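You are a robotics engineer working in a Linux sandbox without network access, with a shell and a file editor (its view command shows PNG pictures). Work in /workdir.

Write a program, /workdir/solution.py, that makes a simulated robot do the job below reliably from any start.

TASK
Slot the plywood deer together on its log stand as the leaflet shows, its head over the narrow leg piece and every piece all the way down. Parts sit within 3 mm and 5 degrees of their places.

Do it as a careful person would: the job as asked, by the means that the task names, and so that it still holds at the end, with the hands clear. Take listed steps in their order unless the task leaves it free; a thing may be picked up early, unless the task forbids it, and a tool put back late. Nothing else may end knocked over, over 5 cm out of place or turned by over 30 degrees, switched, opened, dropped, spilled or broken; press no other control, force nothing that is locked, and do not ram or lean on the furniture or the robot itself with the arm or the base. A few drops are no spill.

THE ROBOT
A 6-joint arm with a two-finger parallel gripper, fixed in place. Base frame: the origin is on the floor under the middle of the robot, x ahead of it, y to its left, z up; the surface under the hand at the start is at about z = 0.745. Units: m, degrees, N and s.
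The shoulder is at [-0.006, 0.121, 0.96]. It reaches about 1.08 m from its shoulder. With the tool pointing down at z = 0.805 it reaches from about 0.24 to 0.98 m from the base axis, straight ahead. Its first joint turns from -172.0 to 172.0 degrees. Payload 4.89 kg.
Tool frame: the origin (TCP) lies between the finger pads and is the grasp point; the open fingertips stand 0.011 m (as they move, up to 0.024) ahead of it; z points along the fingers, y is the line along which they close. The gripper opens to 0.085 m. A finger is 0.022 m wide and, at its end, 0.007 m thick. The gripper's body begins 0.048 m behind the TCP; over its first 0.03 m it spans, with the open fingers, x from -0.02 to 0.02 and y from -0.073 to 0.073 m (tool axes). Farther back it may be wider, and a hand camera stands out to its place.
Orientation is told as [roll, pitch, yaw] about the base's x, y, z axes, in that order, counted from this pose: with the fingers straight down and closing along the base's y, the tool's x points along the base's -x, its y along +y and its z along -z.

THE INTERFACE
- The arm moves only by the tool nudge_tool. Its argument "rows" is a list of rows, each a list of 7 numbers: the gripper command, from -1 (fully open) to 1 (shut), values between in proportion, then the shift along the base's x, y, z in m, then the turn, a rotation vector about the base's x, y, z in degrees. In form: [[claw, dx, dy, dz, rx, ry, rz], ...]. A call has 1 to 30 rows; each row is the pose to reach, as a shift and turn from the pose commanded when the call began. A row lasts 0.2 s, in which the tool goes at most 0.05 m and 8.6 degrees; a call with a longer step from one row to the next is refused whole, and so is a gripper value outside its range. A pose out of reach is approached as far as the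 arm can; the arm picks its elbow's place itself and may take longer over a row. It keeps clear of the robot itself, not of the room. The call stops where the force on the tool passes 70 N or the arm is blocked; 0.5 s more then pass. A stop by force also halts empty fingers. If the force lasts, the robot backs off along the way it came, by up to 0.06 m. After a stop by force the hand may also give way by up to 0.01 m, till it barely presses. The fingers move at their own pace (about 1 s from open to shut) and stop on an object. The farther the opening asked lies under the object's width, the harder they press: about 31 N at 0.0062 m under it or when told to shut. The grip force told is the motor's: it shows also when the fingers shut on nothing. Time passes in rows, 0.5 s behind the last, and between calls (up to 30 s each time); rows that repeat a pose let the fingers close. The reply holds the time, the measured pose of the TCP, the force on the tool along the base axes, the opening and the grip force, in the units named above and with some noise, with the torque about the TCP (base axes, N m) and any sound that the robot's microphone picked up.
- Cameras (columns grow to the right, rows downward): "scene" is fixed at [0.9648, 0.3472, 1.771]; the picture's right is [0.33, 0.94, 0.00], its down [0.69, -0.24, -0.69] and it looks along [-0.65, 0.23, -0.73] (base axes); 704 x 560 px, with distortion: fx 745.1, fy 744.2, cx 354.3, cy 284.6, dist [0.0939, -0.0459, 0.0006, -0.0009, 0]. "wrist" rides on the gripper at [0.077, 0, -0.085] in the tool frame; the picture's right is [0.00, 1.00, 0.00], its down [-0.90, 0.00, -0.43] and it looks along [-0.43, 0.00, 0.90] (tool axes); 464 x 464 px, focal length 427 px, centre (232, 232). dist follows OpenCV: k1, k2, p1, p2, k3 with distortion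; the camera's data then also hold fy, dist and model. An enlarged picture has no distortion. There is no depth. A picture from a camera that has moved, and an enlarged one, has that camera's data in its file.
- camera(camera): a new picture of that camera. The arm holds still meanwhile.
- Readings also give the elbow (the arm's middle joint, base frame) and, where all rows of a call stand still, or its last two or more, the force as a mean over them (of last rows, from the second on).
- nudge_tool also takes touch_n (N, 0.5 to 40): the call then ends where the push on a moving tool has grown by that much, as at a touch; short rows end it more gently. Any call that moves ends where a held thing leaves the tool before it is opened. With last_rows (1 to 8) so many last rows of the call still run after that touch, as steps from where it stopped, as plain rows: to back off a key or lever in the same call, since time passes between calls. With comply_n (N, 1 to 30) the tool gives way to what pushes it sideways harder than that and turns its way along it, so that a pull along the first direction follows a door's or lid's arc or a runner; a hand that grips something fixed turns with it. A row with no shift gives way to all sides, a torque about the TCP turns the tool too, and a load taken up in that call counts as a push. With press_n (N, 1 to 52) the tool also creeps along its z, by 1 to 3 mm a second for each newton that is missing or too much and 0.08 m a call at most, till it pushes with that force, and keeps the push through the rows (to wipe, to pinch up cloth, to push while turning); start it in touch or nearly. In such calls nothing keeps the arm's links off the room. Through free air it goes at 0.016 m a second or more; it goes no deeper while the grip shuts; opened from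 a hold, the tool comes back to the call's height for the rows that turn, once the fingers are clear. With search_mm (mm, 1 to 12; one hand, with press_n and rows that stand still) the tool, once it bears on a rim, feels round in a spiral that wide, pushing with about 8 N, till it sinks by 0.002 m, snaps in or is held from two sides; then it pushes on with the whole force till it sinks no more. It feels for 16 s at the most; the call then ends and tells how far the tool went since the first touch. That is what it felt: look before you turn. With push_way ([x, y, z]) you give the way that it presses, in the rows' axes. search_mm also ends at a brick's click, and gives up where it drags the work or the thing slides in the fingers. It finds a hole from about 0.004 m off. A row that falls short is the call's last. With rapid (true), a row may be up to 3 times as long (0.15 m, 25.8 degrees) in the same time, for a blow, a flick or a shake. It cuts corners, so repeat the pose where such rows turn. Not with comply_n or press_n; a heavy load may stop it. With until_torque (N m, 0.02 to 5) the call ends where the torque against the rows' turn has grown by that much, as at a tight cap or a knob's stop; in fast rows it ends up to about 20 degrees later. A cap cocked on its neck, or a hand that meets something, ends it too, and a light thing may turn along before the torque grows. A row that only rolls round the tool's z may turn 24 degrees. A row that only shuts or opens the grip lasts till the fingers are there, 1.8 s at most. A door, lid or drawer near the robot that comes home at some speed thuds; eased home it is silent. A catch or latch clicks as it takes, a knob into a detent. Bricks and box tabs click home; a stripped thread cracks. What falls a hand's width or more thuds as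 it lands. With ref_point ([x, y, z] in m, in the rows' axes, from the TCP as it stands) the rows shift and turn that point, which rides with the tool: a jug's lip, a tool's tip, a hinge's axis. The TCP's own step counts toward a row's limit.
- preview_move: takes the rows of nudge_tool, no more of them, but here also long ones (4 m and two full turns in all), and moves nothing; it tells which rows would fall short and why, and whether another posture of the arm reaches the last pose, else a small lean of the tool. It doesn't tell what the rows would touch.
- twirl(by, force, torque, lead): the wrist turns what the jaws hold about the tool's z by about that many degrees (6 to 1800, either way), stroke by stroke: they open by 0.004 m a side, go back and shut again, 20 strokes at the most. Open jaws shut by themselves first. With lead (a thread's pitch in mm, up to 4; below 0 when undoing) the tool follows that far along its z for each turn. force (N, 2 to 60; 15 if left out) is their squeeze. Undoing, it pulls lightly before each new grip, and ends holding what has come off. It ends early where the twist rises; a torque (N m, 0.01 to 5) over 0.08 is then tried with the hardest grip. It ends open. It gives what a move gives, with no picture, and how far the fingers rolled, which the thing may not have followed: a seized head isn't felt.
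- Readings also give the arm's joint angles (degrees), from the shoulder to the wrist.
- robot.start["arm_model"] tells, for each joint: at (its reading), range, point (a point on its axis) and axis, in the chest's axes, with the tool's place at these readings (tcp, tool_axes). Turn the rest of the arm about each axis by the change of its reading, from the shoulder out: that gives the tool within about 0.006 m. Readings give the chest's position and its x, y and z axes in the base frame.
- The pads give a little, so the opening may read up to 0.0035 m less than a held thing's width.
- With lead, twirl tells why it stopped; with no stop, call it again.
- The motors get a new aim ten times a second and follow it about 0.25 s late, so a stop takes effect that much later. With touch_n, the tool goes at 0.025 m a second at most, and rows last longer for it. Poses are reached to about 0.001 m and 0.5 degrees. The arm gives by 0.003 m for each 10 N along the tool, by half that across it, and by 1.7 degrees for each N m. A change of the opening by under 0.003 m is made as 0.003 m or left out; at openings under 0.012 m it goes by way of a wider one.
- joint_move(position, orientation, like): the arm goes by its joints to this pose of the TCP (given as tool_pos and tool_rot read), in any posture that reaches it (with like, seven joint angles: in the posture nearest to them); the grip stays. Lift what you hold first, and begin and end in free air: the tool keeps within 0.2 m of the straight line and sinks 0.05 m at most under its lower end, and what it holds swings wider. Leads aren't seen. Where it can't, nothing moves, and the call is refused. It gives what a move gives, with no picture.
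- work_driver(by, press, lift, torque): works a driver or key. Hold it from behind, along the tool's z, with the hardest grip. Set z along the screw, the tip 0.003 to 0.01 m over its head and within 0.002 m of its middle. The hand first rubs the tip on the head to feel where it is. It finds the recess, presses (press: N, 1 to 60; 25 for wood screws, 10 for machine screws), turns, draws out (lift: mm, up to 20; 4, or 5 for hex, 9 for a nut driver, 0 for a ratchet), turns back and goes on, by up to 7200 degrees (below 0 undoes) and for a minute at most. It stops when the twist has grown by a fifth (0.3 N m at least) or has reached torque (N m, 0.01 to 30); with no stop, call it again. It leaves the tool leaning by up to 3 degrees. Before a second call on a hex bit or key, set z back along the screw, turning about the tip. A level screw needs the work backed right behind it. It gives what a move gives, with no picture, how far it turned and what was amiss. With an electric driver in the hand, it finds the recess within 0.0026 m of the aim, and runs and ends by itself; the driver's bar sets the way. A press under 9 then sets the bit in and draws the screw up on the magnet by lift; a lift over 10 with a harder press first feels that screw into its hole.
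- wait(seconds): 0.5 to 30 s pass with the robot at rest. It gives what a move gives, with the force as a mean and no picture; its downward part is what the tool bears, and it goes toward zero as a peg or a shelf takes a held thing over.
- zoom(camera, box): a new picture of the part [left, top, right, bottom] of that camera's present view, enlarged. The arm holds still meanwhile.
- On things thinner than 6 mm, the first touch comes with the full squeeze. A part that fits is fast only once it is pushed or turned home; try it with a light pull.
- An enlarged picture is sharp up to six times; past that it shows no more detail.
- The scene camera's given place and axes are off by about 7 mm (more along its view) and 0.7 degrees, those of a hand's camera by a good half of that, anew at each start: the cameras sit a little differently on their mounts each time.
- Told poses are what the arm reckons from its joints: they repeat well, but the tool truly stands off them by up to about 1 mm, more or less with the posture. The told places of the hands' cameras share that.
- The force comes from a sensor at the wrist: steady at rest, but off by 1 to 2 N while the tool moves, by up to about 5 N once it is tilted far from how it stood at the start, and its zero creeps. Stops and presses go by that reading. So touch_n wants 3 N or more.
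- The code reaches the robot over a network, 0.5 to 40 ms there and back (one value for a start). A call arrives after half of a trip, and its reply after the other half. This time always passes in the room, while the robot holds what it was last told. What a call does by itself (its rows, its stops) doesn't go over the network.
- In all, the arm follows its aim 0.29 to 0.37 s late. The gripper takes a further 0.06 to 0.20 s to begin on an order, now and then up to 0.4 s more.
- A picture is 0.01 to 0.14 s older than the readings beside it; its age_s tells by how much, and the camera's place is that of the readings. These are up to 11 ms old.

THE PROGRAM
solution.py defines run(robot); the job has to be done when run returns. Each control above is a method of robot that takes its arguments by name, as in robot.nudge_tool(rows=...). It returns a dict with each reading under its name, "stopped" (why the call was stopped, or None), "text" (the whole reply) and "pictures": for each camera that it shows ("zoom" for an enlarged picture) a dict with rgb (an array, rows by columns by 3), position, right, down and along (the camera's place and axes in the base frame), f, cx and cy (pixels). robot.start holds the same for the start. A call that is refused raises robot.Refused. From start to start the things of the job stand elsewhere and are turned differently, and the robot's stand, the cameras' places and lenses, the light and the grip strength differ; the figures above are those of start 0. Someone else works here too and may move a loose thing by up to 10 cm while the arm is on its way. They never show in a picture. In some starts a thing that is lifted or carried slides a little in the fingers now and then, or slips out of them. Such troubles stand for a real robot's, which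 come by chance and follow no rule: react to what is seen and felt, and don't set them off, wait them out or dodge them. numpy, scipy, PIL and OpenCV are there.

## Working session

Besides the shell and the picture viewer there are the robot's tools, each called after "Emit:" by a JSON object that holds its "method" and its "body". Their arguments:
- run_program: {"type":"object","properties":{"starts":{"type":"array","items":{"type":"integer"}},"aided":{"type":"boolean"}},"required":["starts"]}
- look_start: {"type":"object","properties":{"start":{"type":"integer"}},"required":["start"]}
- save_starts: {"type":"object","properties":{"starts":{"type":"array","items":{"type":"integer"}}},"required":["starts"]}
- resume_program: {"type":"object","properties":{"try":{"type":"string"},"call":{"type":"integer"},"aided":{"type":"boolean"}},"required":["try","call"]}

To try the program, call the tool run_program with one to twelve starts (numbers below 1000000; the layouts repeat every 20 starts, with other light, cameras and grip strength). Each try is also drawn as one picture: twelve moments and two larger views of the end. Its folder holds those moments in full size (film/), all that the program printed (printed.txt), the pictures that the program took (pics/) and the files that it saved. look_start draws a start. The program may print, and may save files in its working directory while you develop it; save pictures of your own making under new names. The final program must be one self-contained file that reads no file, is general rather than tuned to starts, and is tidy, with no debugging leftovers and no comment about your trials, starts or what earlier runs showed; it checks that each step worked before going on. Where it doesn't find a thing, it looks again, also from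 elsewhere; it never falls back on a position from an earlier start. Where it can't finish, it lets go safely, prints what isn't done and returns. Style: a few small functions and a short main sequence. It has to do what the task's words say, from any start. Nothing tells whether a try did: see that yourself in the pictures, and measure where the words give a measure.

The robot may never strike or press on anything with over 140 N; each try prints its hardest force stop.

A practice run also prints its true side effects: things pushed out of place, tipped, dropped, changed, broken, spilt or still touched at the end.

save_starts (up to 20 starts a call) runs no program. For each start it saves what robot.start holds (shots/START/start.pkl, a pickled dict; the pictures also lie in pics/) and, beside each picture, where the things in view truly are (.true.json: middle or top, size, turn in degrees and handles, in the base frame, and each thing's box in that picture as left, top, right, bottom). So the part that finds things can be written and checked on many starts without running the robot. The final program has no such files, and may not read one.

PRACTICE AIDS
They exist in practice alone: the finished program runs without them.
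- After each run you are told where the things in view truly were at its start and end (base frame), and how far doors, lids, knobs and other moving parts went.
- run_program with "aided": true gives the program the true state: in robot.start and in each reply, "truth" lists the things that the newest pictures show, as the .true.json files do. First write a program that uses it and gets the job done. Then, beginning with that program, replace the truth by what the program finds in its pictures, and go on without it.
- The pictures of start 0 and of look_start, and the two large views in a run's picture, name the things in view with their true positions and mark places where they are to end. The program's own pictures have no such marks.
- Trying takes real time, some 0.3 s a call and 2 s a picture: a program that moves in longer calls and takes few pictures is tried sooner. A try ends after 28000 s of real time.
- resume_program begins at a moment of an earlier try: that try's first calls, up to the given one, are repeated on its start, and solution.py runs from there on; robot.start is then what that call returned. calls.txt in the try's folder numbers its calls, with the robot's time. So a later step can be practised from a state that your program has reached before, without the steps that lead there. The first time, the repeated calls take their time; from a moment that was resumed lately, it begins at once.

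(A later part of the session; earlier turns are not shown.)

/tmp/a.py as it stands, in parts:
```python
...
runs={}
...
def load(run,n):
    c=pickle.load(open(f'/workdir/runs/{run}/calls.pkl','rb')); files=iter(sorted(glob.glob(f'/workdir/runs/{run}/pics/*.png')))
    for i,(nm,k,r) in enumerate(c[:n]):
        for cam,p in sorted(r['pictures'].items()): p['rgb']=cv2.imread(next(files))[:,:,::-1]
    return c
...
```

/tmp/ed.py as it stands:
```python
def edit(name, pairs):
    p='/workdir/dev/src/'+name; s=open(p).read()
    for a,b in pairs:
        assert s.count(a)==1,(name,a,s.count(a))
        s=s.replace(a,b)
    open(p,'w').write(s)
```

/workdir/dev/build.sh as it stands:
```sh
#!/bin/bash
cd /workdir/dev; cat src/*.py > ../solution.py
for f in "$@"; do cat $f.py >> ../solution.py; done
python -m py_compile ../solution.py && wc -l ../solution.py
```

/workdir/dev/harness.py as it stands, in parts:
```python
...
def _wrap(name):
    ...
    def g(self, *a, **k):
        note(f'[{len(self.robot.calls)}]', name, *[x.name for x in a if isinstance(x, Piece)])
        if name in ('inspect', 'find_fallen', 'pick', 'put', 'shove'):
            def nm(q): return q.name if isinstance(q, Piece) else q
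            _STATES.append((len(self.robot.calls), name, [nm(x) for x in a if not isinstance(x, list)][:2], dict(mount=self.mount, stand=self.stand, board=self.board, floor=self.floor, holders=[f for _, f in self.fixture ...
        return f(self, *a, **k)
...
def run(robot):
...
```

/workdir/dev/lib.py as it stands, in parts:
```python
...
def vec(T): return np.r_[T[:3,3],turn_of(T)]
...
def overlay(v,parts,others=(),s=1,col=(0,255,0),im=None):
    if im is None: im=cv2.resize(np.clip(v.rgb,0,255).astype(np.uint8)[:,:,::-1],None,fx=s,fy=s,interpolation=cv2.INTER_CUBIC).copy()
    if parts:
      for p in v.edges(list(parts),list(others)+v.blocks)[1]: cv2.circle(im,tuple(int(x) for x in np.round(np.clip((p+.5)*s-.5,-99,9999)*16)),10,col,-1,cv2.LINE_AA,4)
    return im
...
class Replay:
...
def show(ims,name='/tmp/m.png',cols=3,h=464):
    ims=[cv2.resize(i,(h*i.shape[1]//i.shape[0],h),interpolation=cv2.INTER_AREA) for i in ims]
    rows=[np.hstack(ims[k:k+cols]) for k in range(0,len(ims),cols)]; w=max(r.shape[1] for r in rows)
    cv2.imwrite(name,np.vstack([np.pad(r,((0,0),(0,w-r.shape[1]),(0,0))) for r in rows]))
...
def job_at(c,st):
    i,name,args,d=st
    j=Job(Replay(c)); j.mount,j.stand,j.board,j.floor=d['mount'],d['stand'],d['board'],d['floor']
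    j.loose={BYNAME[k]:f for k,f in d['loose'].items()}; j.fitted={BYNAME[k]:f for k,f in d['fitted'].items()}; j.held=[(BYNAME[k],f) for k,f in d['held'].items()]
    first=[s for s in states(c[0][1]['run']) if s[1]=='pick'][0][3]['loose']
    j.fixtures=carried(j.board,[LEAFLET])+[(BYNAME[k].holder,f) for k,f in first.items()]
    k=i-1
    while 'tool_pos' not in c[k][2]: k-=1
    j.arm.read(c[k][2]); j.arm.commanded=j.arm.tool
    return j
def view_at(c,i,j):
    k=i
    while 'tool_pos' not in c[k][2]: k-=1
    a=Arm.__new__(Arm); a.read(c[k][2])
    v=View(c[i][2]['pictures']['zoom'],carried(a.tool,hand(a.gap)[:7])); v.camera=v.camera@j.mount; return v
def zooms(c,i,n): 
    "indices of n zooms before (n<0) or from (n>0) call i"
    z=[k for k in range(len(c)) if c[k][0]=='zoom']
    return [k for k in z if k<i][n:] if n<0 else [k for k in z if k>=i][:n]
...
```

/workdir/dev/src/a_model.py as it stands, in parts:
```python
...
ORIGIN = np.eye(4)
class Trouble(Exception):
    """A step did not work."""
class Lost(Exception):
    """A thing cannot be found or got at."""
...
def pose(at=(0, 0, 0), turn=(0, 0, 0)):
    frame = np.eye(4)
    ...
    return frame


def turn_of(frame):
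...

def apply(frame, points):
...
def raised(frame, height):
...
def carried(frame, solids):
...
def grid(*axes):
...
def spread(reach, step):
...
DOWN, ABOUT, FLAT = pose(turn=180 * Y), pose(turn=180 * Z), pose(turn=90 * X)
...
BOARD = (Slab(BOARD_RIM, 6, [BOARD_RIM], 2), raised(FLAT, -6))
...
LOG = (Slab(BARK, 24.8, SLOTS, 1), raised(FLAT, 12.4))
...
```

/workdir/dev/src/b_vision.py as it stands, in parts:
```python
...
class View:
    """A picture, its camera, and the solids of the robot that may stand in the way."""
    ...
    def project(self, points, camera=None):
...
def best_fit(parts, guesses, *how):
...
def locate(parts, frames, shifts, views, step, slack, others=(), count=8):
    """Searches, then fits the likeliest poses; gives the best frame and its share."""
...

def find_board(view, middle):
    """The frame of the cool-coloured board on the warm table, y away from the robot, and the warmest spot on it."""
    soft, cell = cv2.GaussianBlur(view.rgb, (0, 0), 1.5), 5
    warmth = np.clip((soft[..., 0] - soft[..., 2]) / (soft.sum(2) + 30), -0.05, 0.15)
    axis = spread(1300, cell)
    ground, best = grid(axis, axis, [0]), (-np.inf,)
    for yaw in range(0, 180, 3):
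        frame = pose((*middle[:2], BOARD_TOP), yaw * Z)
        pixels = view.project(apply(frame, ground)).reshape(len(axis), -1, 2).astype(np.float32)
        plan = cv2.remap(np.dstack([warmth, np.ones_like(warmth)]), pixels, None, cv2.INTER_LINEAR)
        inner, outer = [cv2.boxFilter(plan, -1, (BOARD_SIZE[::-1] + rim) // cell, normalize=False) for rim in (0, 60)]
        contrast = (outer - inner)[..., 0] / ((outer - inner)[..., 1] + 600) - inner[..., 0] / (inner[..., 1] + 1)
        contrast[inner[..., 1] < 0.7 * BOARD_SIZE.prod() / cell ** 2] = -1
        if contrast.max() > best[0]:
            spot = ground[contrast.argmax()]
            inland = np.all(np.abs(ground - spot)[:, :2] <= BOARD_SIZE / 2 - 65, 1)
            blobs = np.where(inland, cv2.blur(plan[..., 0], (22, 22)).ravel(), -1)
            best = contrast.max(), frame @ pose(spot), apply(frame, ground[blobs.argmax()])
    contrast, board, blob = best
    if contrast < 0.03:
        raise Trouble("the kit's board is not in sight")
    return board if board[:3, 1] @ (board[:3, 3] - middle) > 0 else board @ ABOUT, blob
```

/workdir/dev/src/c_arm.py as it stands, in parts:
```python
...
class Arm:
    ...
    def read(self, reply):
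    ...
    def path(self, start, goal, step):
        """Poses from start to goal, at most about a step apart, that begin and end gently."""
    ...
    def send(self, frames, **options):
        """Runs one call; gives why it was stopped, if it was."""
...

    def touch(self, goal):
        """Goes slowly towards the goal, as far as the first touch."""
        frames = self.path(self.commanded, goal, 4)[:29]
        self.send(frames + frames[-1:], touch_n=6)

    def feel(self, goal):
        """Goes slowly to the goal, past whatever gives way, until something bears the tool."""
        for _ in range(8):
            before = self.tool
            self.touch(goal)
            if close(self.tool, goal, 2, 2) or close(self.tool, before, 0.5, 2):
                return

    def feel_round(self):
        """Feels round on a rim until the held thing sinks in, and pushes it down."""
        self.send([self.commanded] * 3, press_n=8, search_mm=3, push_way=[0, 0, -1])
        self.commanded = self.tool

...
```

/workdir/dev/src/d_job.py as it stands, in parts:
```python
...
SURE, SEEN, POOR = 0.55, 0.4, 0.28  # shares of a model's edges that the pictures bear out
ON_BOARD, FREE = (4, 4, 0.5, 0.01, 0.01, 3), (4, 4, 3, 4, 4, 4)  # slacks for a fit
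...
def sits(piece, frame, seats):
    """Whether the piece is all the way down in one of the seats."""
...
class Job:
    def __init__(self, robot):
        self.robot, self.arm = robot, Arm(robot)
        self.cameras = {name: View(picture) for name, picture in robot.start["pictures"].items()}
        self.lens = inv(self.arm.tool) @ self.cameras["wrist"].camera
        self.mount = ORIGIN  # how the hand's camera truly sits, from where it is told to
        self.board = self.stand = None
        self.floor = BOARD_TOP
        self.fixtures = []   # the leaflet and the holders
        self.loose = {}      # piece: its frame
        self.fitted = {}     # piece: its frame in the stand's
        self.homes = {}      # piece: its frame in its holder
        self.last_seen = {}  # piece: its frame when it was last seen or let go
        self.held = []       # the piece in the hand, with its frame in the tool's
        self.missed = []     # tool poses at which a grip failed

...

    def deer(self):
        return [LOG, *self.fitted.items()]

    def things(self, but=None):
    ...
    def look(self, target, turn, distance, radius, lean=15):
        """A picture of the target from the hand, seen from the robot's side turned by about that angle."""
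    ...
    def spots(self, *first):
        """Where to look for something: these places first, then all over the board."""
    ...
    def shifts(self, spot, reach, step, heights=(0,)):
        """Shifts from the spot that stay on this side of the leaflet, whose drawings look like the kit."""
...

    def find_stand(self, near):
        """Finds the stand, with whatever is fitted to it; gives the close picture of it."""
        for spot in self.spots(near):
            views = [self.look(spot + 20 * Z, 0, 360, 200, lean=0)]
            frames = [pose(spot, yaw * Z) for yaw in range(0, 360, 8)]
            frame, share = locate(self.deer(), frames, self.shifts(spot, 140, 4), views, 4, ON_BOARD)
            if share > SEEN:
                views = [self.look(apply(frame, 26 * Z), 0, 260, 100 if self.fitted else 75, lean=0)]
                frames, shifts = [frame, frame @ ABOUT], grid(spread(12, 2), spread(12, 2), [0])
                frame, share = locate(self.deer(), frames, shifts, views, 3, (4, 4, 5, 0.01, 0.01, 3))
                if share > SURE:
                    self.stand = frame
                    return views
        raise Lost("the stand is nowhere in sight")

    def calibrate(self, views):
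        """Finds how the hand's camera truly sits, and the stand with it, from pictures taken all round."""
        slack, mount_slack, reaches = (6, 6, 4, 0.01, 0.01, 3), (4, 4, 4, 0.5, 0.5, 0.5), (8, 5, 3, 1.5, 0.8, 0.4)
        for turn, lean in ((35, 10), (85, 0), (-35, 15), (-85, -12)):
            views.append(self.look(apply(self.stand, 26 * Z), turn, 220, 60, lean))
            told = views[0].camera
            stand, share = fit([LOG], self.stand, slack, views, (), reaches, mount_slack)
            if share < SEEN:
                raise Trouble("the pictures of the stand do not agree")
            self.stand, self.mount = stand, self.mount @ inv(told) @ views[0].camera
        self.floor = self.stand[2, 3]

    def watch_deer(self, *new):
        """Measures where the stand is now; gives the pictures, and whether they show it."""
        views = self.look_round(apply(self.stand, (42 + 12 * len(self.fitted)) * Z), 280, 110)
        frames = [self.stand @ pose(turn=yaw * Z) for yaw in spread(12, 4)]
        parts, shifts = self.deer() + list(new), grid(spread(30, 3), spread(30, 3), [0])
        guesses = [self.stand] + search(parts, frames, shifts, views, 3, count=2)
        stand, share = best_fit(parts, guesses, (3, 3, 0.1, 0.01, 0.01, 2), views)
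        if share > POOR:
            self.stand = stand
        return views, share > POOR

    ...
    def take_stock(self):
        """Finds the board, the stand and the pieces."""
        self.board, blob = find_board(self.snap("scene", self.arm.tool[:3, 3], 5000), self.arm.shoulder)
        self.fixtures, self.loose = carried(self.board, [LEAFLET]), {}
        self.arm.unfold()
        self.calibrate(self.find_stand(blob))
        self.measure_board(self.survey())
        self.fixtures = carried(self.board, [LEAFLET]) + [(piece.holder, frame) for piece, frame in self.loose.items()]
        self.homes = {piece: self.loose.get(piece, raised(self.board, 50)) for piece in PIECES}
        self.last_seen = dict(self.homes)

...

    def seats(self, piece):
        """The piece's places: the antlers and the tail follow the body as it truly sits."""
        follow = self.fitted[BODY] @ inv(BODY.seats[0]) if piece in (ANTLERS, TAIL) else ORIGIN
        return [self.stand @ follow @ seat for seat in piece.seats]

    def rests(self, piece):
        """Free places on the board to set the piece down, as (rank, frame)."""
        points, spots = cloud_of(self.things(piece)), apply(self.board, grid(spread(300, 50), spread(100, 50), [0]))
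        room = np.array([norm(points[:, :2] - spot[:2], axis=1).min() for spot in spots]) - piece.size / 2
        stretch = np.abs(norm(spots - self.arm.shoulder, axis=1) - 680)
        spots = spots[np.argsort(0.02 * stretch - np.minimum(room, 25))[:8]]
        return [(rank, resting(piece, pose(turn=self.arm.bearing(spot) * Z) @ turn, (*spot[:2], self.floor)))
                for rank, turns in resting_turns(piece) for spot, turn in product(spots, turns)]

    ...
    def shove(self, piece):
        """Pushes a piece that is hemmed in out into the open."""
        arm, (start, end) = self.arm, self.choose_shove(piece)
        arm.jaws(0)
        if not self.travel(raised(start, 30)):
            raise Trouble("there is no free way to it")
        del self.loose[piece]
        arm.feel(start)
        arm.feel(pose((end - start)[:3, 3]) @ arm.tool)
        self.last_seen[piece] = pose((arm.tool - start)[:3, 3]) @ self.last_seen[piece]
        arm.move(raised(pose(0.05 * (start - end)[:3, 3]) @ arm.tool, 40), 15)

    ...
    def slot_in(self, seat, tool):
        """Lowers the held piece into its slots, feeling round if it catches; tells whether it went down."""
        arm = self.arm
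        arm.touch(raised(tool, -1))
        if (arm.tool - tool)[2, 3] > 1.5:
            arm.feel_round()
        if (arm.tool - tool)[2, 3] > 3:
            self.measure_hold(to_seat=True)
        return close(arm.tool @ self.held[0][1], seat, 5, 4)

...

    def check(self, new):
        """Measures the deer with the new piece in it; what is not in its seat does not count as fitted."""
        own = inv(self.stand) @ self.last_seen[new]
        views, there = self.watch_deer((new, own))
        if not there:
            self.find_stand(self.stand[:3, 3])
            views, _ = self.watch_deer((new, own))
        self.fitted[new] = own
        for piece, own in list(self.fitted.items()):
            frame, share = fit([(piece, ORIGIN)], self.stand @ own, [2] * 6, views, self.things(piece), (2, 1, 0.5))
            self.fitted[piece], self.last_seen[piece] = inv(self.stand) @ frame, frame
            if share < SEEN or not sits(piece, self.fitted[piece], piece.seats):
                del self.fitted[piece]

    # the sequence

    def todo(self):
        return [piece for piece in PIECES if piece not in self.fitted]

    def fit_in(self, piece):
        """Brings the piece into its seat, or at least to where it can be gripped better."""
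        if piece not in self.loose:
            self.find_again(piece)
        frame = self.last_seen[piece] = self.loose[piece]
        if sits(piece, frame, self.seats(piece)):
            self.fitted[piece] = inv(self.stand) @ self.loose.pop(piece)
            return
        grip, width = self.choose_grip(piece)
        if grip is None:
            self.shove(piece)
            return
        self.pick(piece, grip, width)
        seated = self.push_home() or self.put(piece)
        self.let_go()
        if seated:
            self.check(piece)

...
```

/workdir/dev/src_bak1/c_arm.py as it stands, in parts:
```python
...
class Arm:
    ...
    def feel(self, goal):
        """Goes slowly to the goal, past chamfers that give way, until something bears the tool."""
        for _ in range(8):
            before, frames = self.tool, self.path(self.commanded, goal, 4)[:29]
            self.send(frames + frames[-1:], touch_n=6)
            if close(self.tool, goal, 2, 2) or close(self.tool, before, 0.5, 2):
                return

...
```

View /tmp/m.png

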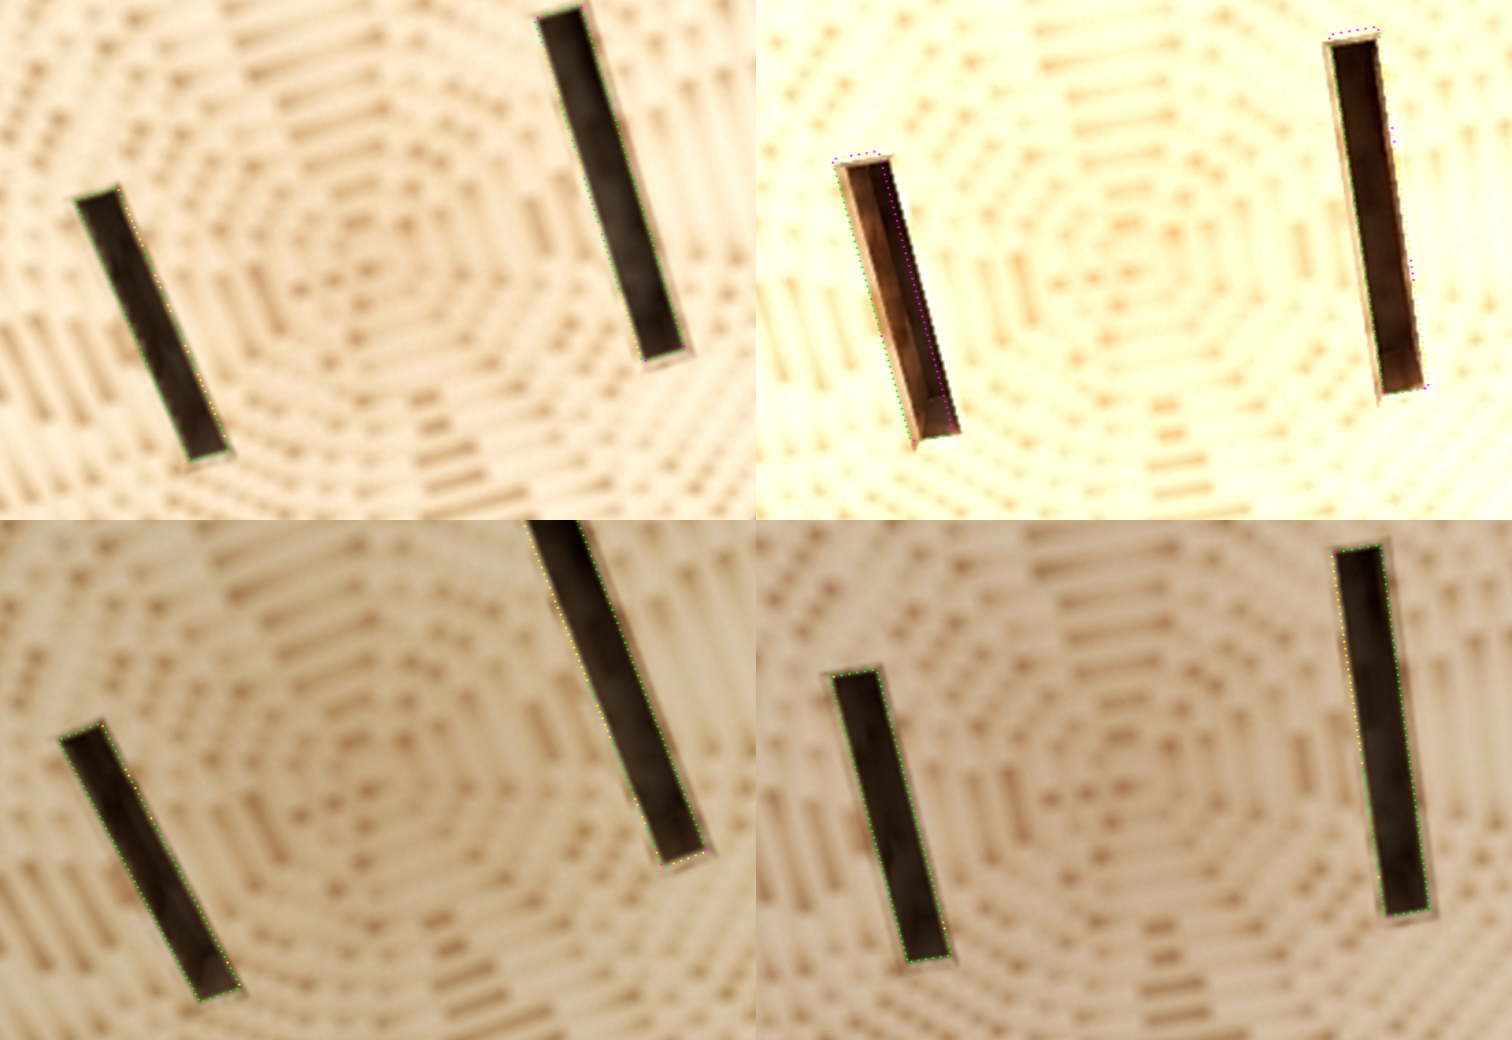

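```bash
cd /workdir; python - <<'E'
exec(open('/tmp/ed.py').read())
edit('b_vision.py',[
('''def find_board(view, middle):''','''def read_slots(view, stand):
    """The bare stand's frame, centred on its two dark slots and turned so that the shorter one is at +x."""
    steps, dark = spread(40, 1), []
    for x in (34, -34):
        points = apply(stand, grid([x - 8, x, x + 8], steps, [25]))
        left, inside, right = map_coordinates(view.rgb.sum(2), view.project(points).T[::-1], order=1).reshape(3, -1)
        dark.append(steps[inside < 0.6 * np.minimum(left, right)])
    if not 5 < abs(len(dark[0]) - len(dark[1])) < 15:
        raise Trouble("the stand's slots cannot be told apart")
    return stand @ pose(np.concatenate(dark).mean() * Y) @ (ORIGIN if len(dark[0]) < len(dark[1]) else ABOUT)


def find_board(view, middle):''')])
edit('c_arm.py',[
('''    def touch(self, goal):
        """Goes slowly towards the goal, as far as the first touch."""
        frames = self.path(self.commanded, goal, 4)[:29]
        self.send(frames + frames[-1:], touch_n=6)

''',''),
('''            before = self.tool
            self.touch(goal)
''','''            before, frames = self.tool, self.path(self.commanded, goal, 4)[:29]
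            self.send(frames + frames[-1:], touch_n=6)
'''),
('search_mm=3','search_mm=2')])
s=open('/workdir/dev/src/d_job.py').read()
def between(a,b): return s[s.index(a):s.index(b)]
edit('d_job.py',[
('''        self.fitted = {}     # piece: its frame in the stand's
''','''        self.fitted = []     # the pieces that are in their seats
'''),
('''    def deer(self):
        return [LOG, *self.fitted.items()]
''','''    def deer(self, *new):
        return [LOG] + [(piece, piece.seats[0]) for piece in [*self.fitted, *new]]

    def seats(self, piece):
        return [self.stand @ seat for seat in piece.seats]
'''),
(between('    def seats(self, piece):','    def rests(self'),''),
(between('    def find_stand(self','    def calibrate('),'''    def find_stand(self, near):
        """Finds the stand with whatever is fitted to it, the way round that it was; gives the close picture."""
        heading = 0 if self.stand is None else turn_of(self.stand)[2]
        slack = ON_BOARD if self.homes else (4, 4, 8, 0.01, 0.01, 3)
        for spot in self.spots(near):
            views = [self.look(spot + 20 * Z, 0, 360, 200, lean=0)]
            frames = [pose(spot, (heading + yaw) * Z) for yaw in spread(88, 8)]
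            frame, share = locate(self.deer(), frames, self.shifts(spot, 140, 4), views, 4, slack)
            if share > SEEN:
                views = [self.look(apply(frame, 26 * Z), 0, 260, 100 if self.fitted else 75, lean=0)]
                frame, share = locate(self.deer(), [frame], grid(spread(12, 2), spread(12, 2), [0]), views, 5, slack)
                if share > SURE:
                    self.stand = frame
                    return views
        raise Lost("no sign of the stand")

'''),
('''            told = views[0].camera
            stand, share = fit([LOG], self.stand, slack, views, (), reaches, mount_slack)
''','''            told = views[0].camera
            stand, share = fit([LOG], self.stand, slack, views, (), reaches, mount_slack)
'''),
('''        self.calibrate(self.find_stand(blob))
''','''        views = self.find_stand(blob)
        self.stand = read_slots(views[0], self.stand)
        self.calibrate(views)
'''),
('''        parts, shifts = self.deer() + list(new), grid''','''        parts, shifts = self.deer(*new), grid'''),
('''        arm.touch(raised(tool, -1))
''','''        arm.feel(raised(tool, -1))
'''),
(between('    def check(self, new):','    # the sequence'),'''    def check(self, new):
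        """Measures the deer with the new piece in it; what is not in its seat does not count as fitted."""
        views, there = self.watch_deer(new)
        if not there:
            self.find_stand(self.stand[:3, 3])
            views, _ = self.watch_deer(new)
        self.fitted.append(new)
        for piece in list(self.fitted):
            seats = self.seats(piece)
            guesses = [seats[0], raised(seats[0], 4), self.last_seen[piece]]
            frame, share = best_fit([(piece, ORIGIN)], guesses, [2] * 6, views, self.things(piece), (2, 1, 0.5))
            self.last_seen[piece] = frame
            if share < SEEN or not sits(piece, frame, seats):
                self.fitted.remove(piece)

'''),
('''            self.fitted[piece] = inv(self.stand) @ self.loose.pop(piece)
''','''            del self.loose[piece]
            self.fitted.append(piece)
'''),
])
E
sed -i "s/for w in ('loose', 'fitted', 'held')})/for w in ('loose', 'held')}, fitted={q.name: None for q in self.fitted})/" dev/harness.py
sed -i "s/j.fitted={BYNAME\[k\]:f for k,f in d\['fitted'\].items()}/j.fitted=[BYNAME[k] for k in d['fitted']]/" dev/lib.py
cat > /tmp/c.py <<'E'
exec(open('/tmp/a.py').read().split('def one')[0])
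def one(run):
    c=load(run,20); j=Job(Replay(c)); k=zooms(c,0,7); board,blob=find_board(View(c[k[0]][2]['pictures']['zoom']),j.arm.shoulder); j.board=board
    spot=j.spots(blob)[0]; V=[view_at(c,k[1],j)]; slack=(4,4,8,0.01,0.01,3)
    frame,s1=locate([LOG],[pose(spot,yaw*Z) for yaw in spread(88,8)+180],j.shifts(spot,140,4),V,4,slack)
    V=[view_at(c,k[2],j)]
    g,s2=locate([LOG],[frame],grid(spread(12,2),spread(12,2),[0]),V,5,slack)
    L=[]
    for x in (34,-34):
        p=apply(g,grid([x-8,x,x+8],spread(40,1),[25])); a,b,cc=map_coordinates(V[0].rgb.sum(2),V[0].project(p).T[::-1],order=1).reshape(3,-1); r=b/np.minimum(a,cc); L+=[(r<0.6).sum(),np.sort(r)[40]]
    j.stand=read_slots(V[0],g); it=iter(k[3:]); j.look=lambda *a: view_at(c,next(it),j)
    S=[]; global fit; f0=fit
    def fit(*a): r=f0(*a); S.append(r[1]); return r
    j.calibrate(V); fit=f0
    e=(j.stand[:2,3]-(0,30)+25)%50-25
    return run[4:],round(s1,2),round(s2,2),*L,round(min(S),2),round(S[-1],2),*e.round(1),round(j.stand[2,3],1),round(turn_of(j.stand)[2],1)
with Pool(2) as P: R=P.map(one,runs.values())
a=np.array([r[1:] for r in R]); print(len(R)); print(np.percentile(a,[0,5,50,95,100],axis=0))
E
time python /tmp/c.py
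```

```text
48
[[  0.7    0.82  54.     0.15  40.     0.2    0.6    0.89  -0.8   -1.4  753.    -1.2 ]
 [  0.79   0.84  54.     0.18  41.05   0.2    0.82   0.9   -0.6   -1.03 753.4   -1.  ]
 [  0.83   0.85  55.     0.23  45.     0.33   0.98   0.98  -0.    -0.1  754.    -0.1 ]
 [  0.84   0.86  55.     0.31  45.     0.58   0.99   0.99   0.8    0.9  754.8    0.56]
 [  0.85   0.86  55.     0.35  45.     0.62   1.     1.     0.9    1.6  755.3    0.7 ]]
real	2m2.726s
user	4m0.520s
sys	0m2.757s
```

```bash
cd /workdir; python - <<'E'
exec(open('/tmp/ed.py').read())
edit('b_vision.py',[
('''        points = apply(stand, grid([x - 8, x, x + 8], steps, [25]))
        left, inside, right = map_coordinates(view.rgb.sum(2), view.project(points).T[::-1], order=1).reshape(3, -1)
        dark.append(steps[inside < 0.6 * np.minimum(left, right)])
    if not 5 < abs(len(dark[0]) - len(dark[1])) < 15:
''','''        pixels = view.project(apply(stand, grid(x + spread(9, 1), steps, [25])))
        light = map_coordinates(view.rgb.sum(2), pixels.T[::-1], order=1).reshape(-1, len(steps))
        dark.append(steps[light[6:-6].min(0) < 0.55 * np.minimum(light[0], light[-1])])
    if abs(len(dark[0]) - len(dark[1])) < 4:
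''')])
E
cat > /tmp/c.py <<'E'
exec(open('/tmp/a.py').read().split('def one')[0])
def one(run):
    c=load(run,20); j=Job(Replay(c)); k=zooms(c,0,7); board,blob=find_board(View(c[k[0]][2]['pictures']['zoom']),j.arm.shoulder); j.board=board
    spot=j.spots(blob)[0]; V=[view_at(c,k[1],j)]; slack=(4,4,8,0.01,0.01,3)
    frame,s1=locate([LOG],[pose(spot,yaw*Z) for yaw in spread(88,8)+180],j.shifts(spot,140,4),V,4,slack)
    V=[view_at(c,k[2],j)]
    g,s2=locate([LOG],[frame],grid(spread(12,2),spread(12,2),[0]),V,5,slack)
    L=[]
    for x in (34,-34):
        p=apply(g,grid(x+spread(9,1),spread(40,1),[25])); l=map_coordinates(V[0].rgb.sum(2),V[0].project(p).T[::-1],order=1).reshape(19,-1); r=l[6:-6].min(0)/np.minimum(l[0],l[-1]); n=(r<0.55).sum(); L+=[n,np.sort(r)[n-4],np.sort(r)[n+3]]
    return run[4:],*L,turn_of(read_slots(V[0],g))[2]
with Pool(2) as P: R=P.map(one,runs.values())
a=np.array([r[1:] for r in R]); print(len(R)); print(np.percentile(a,[0,5,50,95,100],axis=0))
E
time python /tmp/c.py; dev/build.sh harness
```

```text
48
[[52.    0.16  0.7  44.    0.14  0.78 -0.52]
 [54.    0.17  0.8  44.    0.15  0.8  -0.3 ]
 [55.    0.25  0.84 45.    0.19  0.84 -0.02]
 [56.    0.43  0.91 45.    0.24  0.88  0.34]
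 [56.    0.45  0.93 45.    0.25  0.92  0.69]]
1187 ../solution.py
real	1m29.535s
user	2m55.056s
sys	0m2.410s
```

Emit:
{"method": "run_program", "body": {"starts": [81,86,87,91,77,92,93,94,95,96]}}

```text
start 81: the program ran to its end; ended at 348 s after 160 calls; force stops 0; side effects: none; picture: runs/032_start81/film.png
truly, at the start (base frame, m): narrow leg piece middle [0.13, 0.665, 0.793], turned 0.0 degrees; wide leg piece middle [0.47, 0.77, 0.793], turned 0.0 degrees; deer body middle [0.1, 0.77, 0.791], turned 0.0 degrees; antler piece middle [0.535, 0.665, 0.784], turned 0.0 degrees; deer tail middle [0.44, 0.645, 0.773], turned 0.0 degrees
truly, at the end (base frame, m): narrow leg piece middle [0.334, 0.731, 0.805], turned 90.0 degrees; wide leg piece middle [0.266, 0.731, 0.805], turned 90.0 degrees; deer body middle [0.315, 0.731, 0.849], turned 0.0 degrees; antler piece middle [0.357, 0.732, 0.895], turned 90.0 degrees; deer tail middle [0.248, 0.731, 0.844], turned 90.0 degrees; slotted log stand middle [0.3, 0.73, 0.767], turned 0.0 degrees; deer kit board middle [0.3, 0.695, 0.754], turned 0.0 degrees; deer leaflet middle [0.377, 0.984, 0.878], turned 2.0 degrees
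cpu 33 calls 161

start 86: the program ran to its end; ended at 410 s after 181 calls; force stops 0; side effects: none; picture: runs/032_start86/film.png
truly, at the start (base frame, m): narrow leg piece middle [0.03, 0.665, 0.793], turned 0.0 degrees; wide leg piece middle [0.37, 0.77, 0.793], turned 0.0 degrees; deer body middle [0.0, 0.77, 0.791], turned 0.0 degrees; antler piece middle [0.435, 0.665, 0.784], turned 0.0 degrees; deer tail middle [0.34, 0.645, 0.773], turned 0.0 degrees
truly, at the end (base frame, m): narrow leg piece middle [0.234, 0.729, 0.805], turned 89.0 degrees; wide leg piece middle [0.166, 0.73, 0.805], turned -91.0 degrees; deer body middle [0.214, 0.73, 0.849], turned 0.0 degrees; antler piece middle [0.257, 0.729, 0.895], turned 90.0 degrees; deer tail middle [0.148, 0.73, 0.845], turned -91.0 degrees; slotted log stand middle [0.2, 0.729, 0.767], turned 0.0 degrees; deer kit board middle [0.2, 0.695, 0.754], turned 0.0 degrees; deer leaflet middle [0.21, 0.987, 0.878], turned 0.0 degrees
wide leg piece: it slipped out of the fingers
cpu 34 calls 182

start 87: the program ran to its end; ended at 340 s after 165 calls; force stops 0; side effects: none; picture: runs/032_start87/film.png
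truly, at the start (base frame, m): narrow leg piece middle [0.18, 0.615, 0.793], turned 0.0 degrees; wide leg piece middle [0.52, 0.72, 0.793], turned 0.0 degrees; deer body middle [0.15, 0.72, 0.791], turned 0.0 degrees; antler piece middle [0.585, 0.615, 0.784], turned 0.0 degrees; deer tail middle [0.49, 0.595, 0.773], turned 0.0 degrees; deer kit board middle [0.35, 0.645, 0.754], turned 0.0 degrees; slotted log stand middle [0.35, 0.679, 0.767], turned 0.0 degrees
truly, at the end (base frame, m): narrow leg piece middle [0.384, 0.68, 0.805], turned 90.0 degrees; wide leg piece middle [0.316, 0.68, 0.805], turned -90.0 degrees; deer body middle [0.364, 0.68, 0.849], turned 0.0 degrees; antler piece middle [0.407, 0.68, 0.895], turned 90.0 degrees; deer tail middle [0.298, 0.681, 0.844], turned 89.0 degrees; slotted log stand middle [0.35, 0.679, 0.767], turned 0.0 degrees; deer kit board middle [0.35, 0.645, 0.754], turned 0.0 degrees; deer leaflet middle [0.288, 0.941, 0.878], turned -1.0 degrees
cpu 35 calls 166

start 91: the program ran to its end; ended at 339 s after 160 calls; force stops 0; side effects: none; picture: runs/032_start91/film.png
truly, at the start (base frame, m): narrow leg piece middle [0.18, 0.615, 0.793], turned 0.0 degrees; wide leg piece middle [0.52, 0.72, 0.793], turned 0.0 degrees; deer body middle [0.15, 0.72, 0.791], turned 0.0 degrees; antler piece middle [0.585, 0.615, 0.784], turned 0.0 degrees; deer tail middle [0.49, 0.595, 0.773], turned 0.0 degrees
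truly, at the end (base frame, m): narrow leg piece middle [0.384, 0.68, 0.805], turned 89.0 degrees; wide leg piece middle [0.316, 0.681, 0.805], turned 89.0 degrees; deer body middle [0.365, 0.68, 0.849], turned -1.0 degrees; antler piece middle [0.407, 0.679, 0.895], turned -91.0 degrees; deer tail middle [0.298, 0.681, 0.844], turned -92.0 degrees; slotted log stand middle [0.351, 0.679, 0.767], turned -1.0 degrees; deer kit board middle [0.35, 0.645, 0.754], turned 0.0 degrees; deer leaflet middle [0.376, 0.934, 0.878], turned 2.0 degrees
cpu 31 calls 161

start 77: the program ran to its end; ended at 323 s after 153 calls; force stops 0; side effects: none; picture: runs/032_start77/film.png
truly, at the start (base frame, m): narrow leg piece middle [0.18, 0.615, 0.793], turned 0.0 degrees; wide leg piece middle [0.52, 0.72, 0.793], turned 0.0 degrees; deer body middle [0.15, 0.72, 0.791], turned 0.0 degrees; antler piece middle [0.585, 0.615, 0.784], turned 0.0 degrees; deer tail middle [0.49, 0.595, 0.773], turned 0.0 degrees; deer kit board middle [0.35, 0.645, 0.754], turned 0.0 degrees; slotted log stand middle [0.35, 0.679, 0.767], turned 0.0 degrees
truly, at the end (base frame, m): narrow leg piece middle [0.384, 0.68, 0.805], turned 89.0 degrees; wide leg piece middle [0.316, 0.681, 0.805], turned 89.0 degrees; deer body middle [0.364, 0.68, 0.849], turned -1.0 degrees; antler piece middle [0.407, 0.679, 0.895], turned -91.0 degrees; deer tail middle [0.298, 0.681, 0.844], turned 89.0 degrees; slotted log stand middle [0.35, 0.679, 0.767], turned -1.0 degrees; deer kit board middle [0.35, 0.645, 0.754], turned 0.0 degrees; deer leaflet middle [0.405, 0.935, 0.878], turned 0.0 degrees
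cpu 28 calls 154

start 92: the program ran to its end; ended at 321 s after 151 calls; force stops 0; side effects: none; picture: runs/032_start92/film.png
truly, at the start (base frame, m): narrow leg piece middle [0.13, 0.615, 0.793], turned 0.0 degrees; wide leg piece middle [0.47, 0.72, 0.793], turned 0.0 degrees; deer body middle [0.1, 0.72, 0.791], turned 0.0 degrees; antler piece middle [0.535, 0.615, 0.784], turned 0.0 degrees; deer tail middle [0.44, 0.595, 0.773], turned 0.0 degrees
truly, at the end (base frame, m): narrow leg piece middle [0.334, 0.679, 0.805], turned 90.0 degrees; wide leg piece middle [0.265, 0.68, 0.805], turned 90.0 degrees; deer body middle [0.314, 0.679, 0.849], turned 0.0 degrees; antler piece middle [0.357, 0.679, 0.895], turned -90.0 degrees; deer tail middle [0.247, 0.68, 0.845], turned 89.0 degrees; slotted log stand middle [0.3, 0.679, 0.767], turned 0.0 degrees; deer kit board middle [0.3, 0.645, 0.754], turned 0.0 degrees; deer leaflet middle [0.23, 0.937, 0.878], turned 0.0 degrees
cpu 30 calls 152

start 93: the program ran to its end; ended at 338 s after 154 calls; force stops 0; side effects: none; picture: runs/032_start93/film.png
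truly, at the start (base frame, m): narrow leg piece middle [0.08, 0.665, 0.793], turned 0.0 degrees; wide leg piece middle [0.42, 0.77, 0.793], turned 0.0 degrees; deer body middle [0.05, 0.77, 0.791], turned 0.0 degrees; antler piece middle [0.485, 0.665, 0.784], turned 0.0 degrees; deer tail middle [0.39, 0.645, 0.773], turned 0.0 degrees
truly, at the end (base frame, m): narrow leg piece middle [0.284, 0.73, 0.805], turned 90.0 degrees; wide leg piece middle [0.216, 0.73, 0.805], turned 90.0 degrees; deer body middle [0.265, 0.73, 0.849], turned -1.0 degrees; antler piece middle [0.308, 0.73, 0.895], turned 90.0 degrees; deer tail middle [0.199, 0.731, 0.844], turned -91.0 degrees; slotted log stand middle [0.25, 0.729, 0.767], turned 0.0 degrees; deer kit board middle [0.25, 0.695, 0.754], turned 0.0 degrees; deer leaflet middle [0.226, 0.992, 0.878], turned 1.0 degrees
cpu 30 calls 155

start 94: the program ran to its end; ended at 404 s after 190 calls; force stops 0; side effects: none; picture: runs/032_start94/film.png
truly, at the start (base frame, m): narrow leg piece middle [0.13, 0.615, 0.793], turned 0.0 degrees; wide leg piece middle [0.47, 0.72, 0.793], turned 0.0 degrees; deer body middle [0.1, 0.72, 0.791], turned 0.0 degrees; antler piece middle [0.535, 0.615, 0.784], turned 0.0 degrees; deer tail middle [0.44, 0.595, 0.773], turned 0.0 degrees; deer kit board middle [0.3, 0.645, 0.754], turned 0.0 degrees; slotted log stand middle [0.3, 0.679, 0.767], turned 0.0 degrees
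truly, at the end (base frame, m): narrow leg piece middle [0.333, 0.68, 0.805], turned -91.0 degrees; wide leg piece middle [0.265, 0.681, 0.805], turned 89.0 degrees; deer body middle [0.313, 0.68, 0.849], turned -1.0 degrees; antler piece middle [0.356, 0.679, 0.895], turned 89.0 degrees; deer tail middle [0.247, 0.681, 0.844], turned 89.0 degrees; slotted log stand middle [0.299, 0.679, 0.767], turned -1.0 degrees; deer kit board middle [0.3, 0.645, 0.754], turned 0.0 degrees; deer leaflet middle [0.319, 0.937, 0.878], turned 0.0 degrees
narrow leg piece: there is no place to look from
cpu 40 calls 191

start 95: the program ran to its end; ended at 329 s after 153 calls; force stops 0; side effects: none; picture: runs/032_start95/film.png
truly, at the start (base frame, m): narrow leg piece middle [0.13, 0.715, 0.793], turned 0.0 degrees; wide leg piece middle [0.47, 0.82, 0.793], turned 0.0 degrees; deer body middle [0.1, 0.82, 0.791], turned 0.0 degrees; antler piece middle [0.535, 0.715, 0.784], turned 0.0 degrees; deer tail middle [0.44, 0.695, 0.773], turned 0.0 degrees; slotted log stand middle [0.3, 0.779, 0.767], turned 0.0 degrees; deer kit board middle [0.3, 0.745, 0.754], turned 0.0 degrees
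truly, at the end (base frame, m): narrow leg piece middle [0.334, 0.78, 0.805], turned -90.0 degrees; wide leg piece middle [0.266, 0.779, 0.805], turned 90.0 degrees; deer body middle [0.314, 0.78, 0.849], turned 0.0 degrees; antler piece middle [0.357, 0.779, 0.895], turned 90.0 degrees; deer tail middle [0.248, 0.779, 0.845], turned 91.0 degrees; slotted log stand middle [0.3, 0.779, 0.767], turned 0.0 degrees; deer kit board middle [0.3, 0.745, 0.754], turned 0.0 degrees; deer leaflet middle [0.336, 1.037, 0.878], turned -2.0 degrees
cpu 29 calls 154

start 96: the program ran to its end; ended at 327 s after 153 calls; force stops 0; side effects: none; picture: runs/032_start96/film.png
truly, at the start (base frame, m): narrow leg piece middle [0.23, 0.615, 0.793], turned 0.0 degrees; wide leg piece middle [0.57, 0.72, 0.793], turned 0.0 degrees; deer body middle [0.2, 0.72, 0.791], turned 0.0 degrees; antler piece middle [0.635, 0.615, 0.784], turned 0.0 degrees; deer tail middle [0.54, 0.595, 0.773], turned 0.0 degrees
truly, at the end (base frame, m): narrow leg piece middle [0.434, 0.68, 0.805], turned 90.0 degrees; wide leg piece middle [0.366, 0.68, 0.805], turned 90.0 degrees; deer body middle [0.414, 0.68, 0.849], turned 0.0 degrees; antler piece middle [0.457, 0.679, 0.895], turned 90.0 degrees; deer tail middle [0.348, 0.68, 0.844], turned -90.0 degrees; slotted log stand middle [0.4, 0.679, 0.767], turned 0.0 degrees; deer kit board middle [0.4, 0.645, 0.754], turned 0.0 degrees; deer leaflet middle [0.403, 0.942, 0.878], turned 1.0 degrees
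cpu 31 calls 154
```

```bash
cd /workdir; rm -rf dev/src_bak2; cp -r dev/src dev/src_bak2; head -40 runs/032_start94/log.txt | cut -c1-112; grep -c STOP runs/032_*/log.txt | tr '\n' ' '
```

```text
[3] find_stand
    fit logx1 v1 0.22 (1012.6 625.4 756.7 0 0 12.9) d(-2 0.1 2.7 0 0 -3.1)*
    fit logx1 v1 0.29 (1364.7 284 753.2 0 0 -88.8) d(-0.5 3.4 -0.8 0 0 -8.8)
[8] TROUBLE there is no place to look from
[12] find_stand
    fit logx1 v1 0.97 (299.5 676.7 758.2 0 0 0.2) d(1.6 -0.3 4.2 0 0 0.2)
    fit logx1 v1 0.99 (300.2 676.8 757.4 0 0 0.1) d(0.7 0.1 -0.8 0 0 0)
[17] calibrate
    fit logx1 v2 0.96 (301.3 682 757.7 0 0 0.2) d(1.1 5.2 0.3 0 0 0.1)
    fit logx1 v3 1.00 (300.5 681.1 754.2 0 0 -0.5) d(-0.8 -0.9 -3.5 0 0 -0.7)
    fit logx1 v4 0.97 (300.4 681.4 752.9 0 0 -0.6) d(-0.1 0.4 -1.3 0 0 -0.1)
    fit logx1 v5 0.95 (300.1 681.5 753.6 0 0 -0.8) d(-0.3 0.1 0.8 0 0 -0.2)
[26] survey
    fit narrowx1 v2 0.70 (129.7 616.6 753.8 0.3 -0.3 179.1) d(0.4 -1.6 0.1 -0.2 -0.2 9.1)*
[30] inspect narrow leg piece
    fit narrowx1 v2 0.93 (129.4 616.5 753.9 0.4 -0.2 179.4) d(0.3 0.1 0.2 0.1 -0.1 0.4)
    fit wide lx1 v2 0.13 (162 803.4 753.7 7.2 -7.5 98.8) d(3.8 2.3 0.1 -1 -9.1 -1.0)*
    fit bodyx1 v2 0.68 (86.2 722.3 754 0.2 0.2 -0.5) d(0.8 2.3 0.3 0.2 0.2 -0.5)
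[34] inspect body
    fit bodyx1 v2 0.83 (84.8 722 753.7 0.2 0.2 -0.6) d(-1.4 -0.2 -0.2 0.1 0 -0.1)
    fit antlerx1 v2 0.15 (68.5 716 751.6 8.7 0.1 0.7) d(-1.4 6 -2.1 8.7 0.1 0.7)*
    fit tailx1 v2 0.20 (45.8 723.5 753.4 3.1 1.2 -1.9) d(0.9 3.5 -0.2 3.1 1.2 -1.9)*
    fit wide lx1 v2 0.65 (471.9 722.9 754.3 0.8 0.1 -0.8) d(2 2.9 0.7 0.8 0.1 -0.8)
[42] inspect wide leg piece
    fit wide lx1 v2 0.92 (469.9 721.7 754 0.3 0.2 -0.6) d(-2 -1.2 -0.3 -0.6 0.1 0.1)
    fit antlerx1 v2 0.59 (535.4 615.8 754.5 -0.1 0.3 -0.5) d(0.5 0.8 0.9 -0.1 0.3 -0.5)
[46] inspect antlers
    fit antlerx1 v2 0.91 (535.2 616.5 753.5 0.2 0.2 -0.7) d(-0.2 0.7 -1.1 0.3 -0.1 -0.2)
    fit tailx1 v2 0.62 (440.5 596.2 754.7 -1.5 -0.3 -0.5) d(0.6 1.2 1 -1.5 -0.3 -0.5)
[50] inspect tail
    fit tailx1 v2 0.90 (440.2 596.6 754 0.3 -0.1 -0.9) d(-0.3 0.3 -0.7 1.8 0.3 -0.4)
    fit logx1 v4 0.50 (300.2 647.4 750.4 90 -0.3 -0.3) d(-2.7 -0.6 2.4 0 0 -0.4)
    grip [0] 6 (129.7 616.4 813.1 -179.8 0.9 0.4)
[54] pick narrow leg piece
    fit narrowx1 v1 0.69 (130.2 616 753.9 0.4 -0.3 179.1) d(0.7 -0.5 0 0 0 -0.3)
[61] push_home
[61] put narrow leg piece
[65] measure_hold
    fit logx1 v1 0.76 (299.6 681.5 753.6 0 0 -0.8) d(-0.5 0 0 0 0 0.0)
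    fit logx1 v1 0.99 (311 692.7 749.2 0.3 -0.5 0.2) d(2.4 2.3 -4.4 0.3 -0.5 1.0)
runs/032_start77/log.txt:1 runs/032_start81/log.txt:0 runs/032_start86/log.txt:1 runs/032_start87/log.txt:0 runs/032_start91/log.txt:1 runs/032_start92/log.txt:0 runs/032_start93/log.txt:0 runs/032_start94/log.txt:1 runs/032_start95/log.txt:0 runs/032_start96/log.txt:0 
```

```bash
cd /workdir; cat > /tmp/c.py <<'E'
exec(open('/tmp/a.py').read().split('def one')[0])
c=load('032_start94',14); j=Job(Replay(c)); ims=[]
for k in [k for k in range(14) if c[k][0]=='zoom' and c[k][1]['camera']=='scene']:
    v=View(c[k][2]['pictures']['zoom']); b,blob=find_board(v,j.arm.shoulder); print(k,c[k][1],vec(b),blob)
    ims.append(overlay(v,carried(b,[BOARD])))
ims.append(c[0][2]['pictures']['scene']['rgb'][:,:,::-1].copy())
show(ims,cols=3,h=440)
E
python /tmp/c.py
```

```text
1 {'camera': 'scene', 'box': [144, 0, 704, 560]} [1437.76  389.25  754.      0.      0.     -9.  ] [1150.59  525.85  754.  ]
10 {'camera': 'scene', 'box': [144, 0, 704, 560]} [314.9 660.  754.    0.    0.    0. ] [329.9 705.  754. ]
```

View /tmp/m.png

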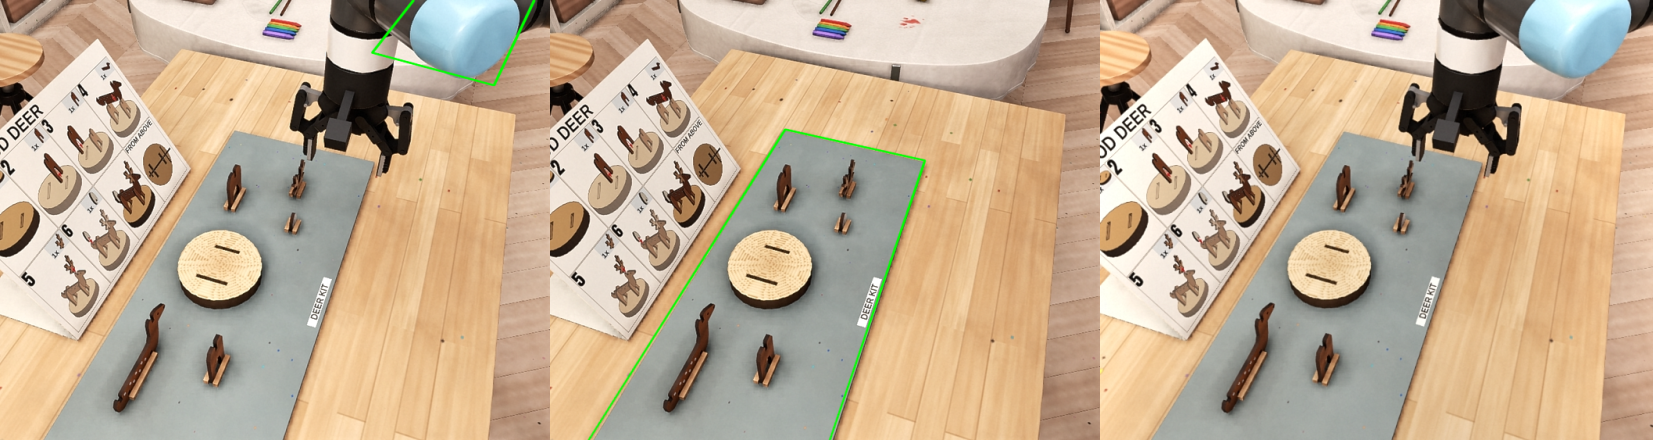

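Emit:
{"method": "save_starts", "body": {"starts": [200,201,202,203,204,205,206,207,208,209,210,211,212,213,214,215,216,217,218,219]}}

```text
shots/200: start.pkl, pics/000_scene.true.json, pics/000_wrist.true.json
shots/201: start.pkl, pics/000_scene.true.json, pics/000_wrist.true.json
shots/202: start.pkl, pics/000_scene.true.json, pics/000_wrist.true.json
shots/203: start.pkl, pics/000_scene.true.json, pics/000_wrist.true.json
shots/204: start.pkl, pics/000_scene.true.json, pics/000_wrist.true.json
shots/205: start.pkl, pics/000_scene.true.json, pics/000_wrist.true.json
shots/206: start.pkl, pics/000_scene.true.json, pics/000_wrist.true.json
shots/207: start.pkl, pics/000_scene.true.json, pics/000_wrist.true.json
shots/208: start.pkl, pics/000_scene.true.json, pics/000_wrist.true.json
shots/209: start.pkl, pics/000_scene.true.json, pics/000_wrist.true.json
shots/210: start.pkl, pics/000_scene.true.json, pics/000_wrist.true.json
shots/211: start.pkl, pics/000_scene.true.json, pics/000_wrist.true.json
shots/212: start.pkl, pics/000_scene.true.json, pics/000_wrist.true.json
shots/213: start.pkl, pics/000_scene.true.json, pics/000_wrist.true.json
shots/214: start.pkl, pics/000_scene.true.json, pics/000_wrist.true.json
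shots/215: start.pkl, pics/000_scene.true.json, pics/000_wrist.true.json
shots/216: start.pkl, pics/000_scene.true.json, pics/000_wrist.true.json
shots/217: start.pkl, pics/000_scene.true.json, pics/000_wrist.true.json
shots/218: start.pkl, pics/000_scene.true.json, pics/000_wrist.true.json
shots/219: start.pkl, pics/000_scene.true.json, pics/000_wrist.true.json
```

Emit:
{"method": "save_starts", "body": {"starts": [220,221,222,223,224,225,226,227,228,229,230,231,232,233,234,235,236,237,238,239]}}

```text
shots/220: start.pkl, pics/000_scene.true.json, pics/000_wrist.true.json
shots/221: start.pkl, pics/000_scene.true.json, pics/000_wrist.true.json
shots/222: start.pkl, pics/000_scene.true.json, pics/000_wrist.true.json
shots/223: start.pkl, pics/000_scene.true.json, pics/000_wrist.true.json
shots/224: start.pkl, pics/000_scene.true.json, pics/000_wrist.true.json
shots/225: start.pkl, pics/000_scene.true.json, pics/000_wrist.true.json
shots/226: start.pkl, pics/000_scene.true.json, pics/000_wrist.true.json
shots/227: start.pkl, pics/000_scene.true.json, pics/000_wrist.true.json
shots/228: start.pkl, pics/000_scene.true.json, pics/000_wrist.true.json
shots/229: start.pkl, pics/000_scene.true.json, pics/000_wrist.true.json
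shots/230: start.pkl, pics/000_scene.true.json, pics/000_wrist.true.json
shots/231: start.pkl, pics/000_scene.true.json, pics/000_wrist.true.json
shots/232: start.pkl, pics/000_scene.true.json, pics/000_wrist.true.json
shots/233: start.pkl, pics/000_scene.true.json, pics/000_wrist.true.json
shots/234: start.pkl, pics/000_scene.true.json, pics/000_wrist.true.json
shots/235: start.pkl, pics/000_scene.true.json, pics/000_wrist.true.json
shots/236: start.pkl, pics/000_scene.true.json, pics/000_wrist.true.json
shots/237: start.pkl, pics/000_scene.true.json, pics/000_wrist.true.json
shots/238: start.pkl, pics/000_scene.true.json, pics/000_wrist.true.json
shots/239: start.pkl, pics/000_scene.true.json, pics/000_wrist.true.json
```

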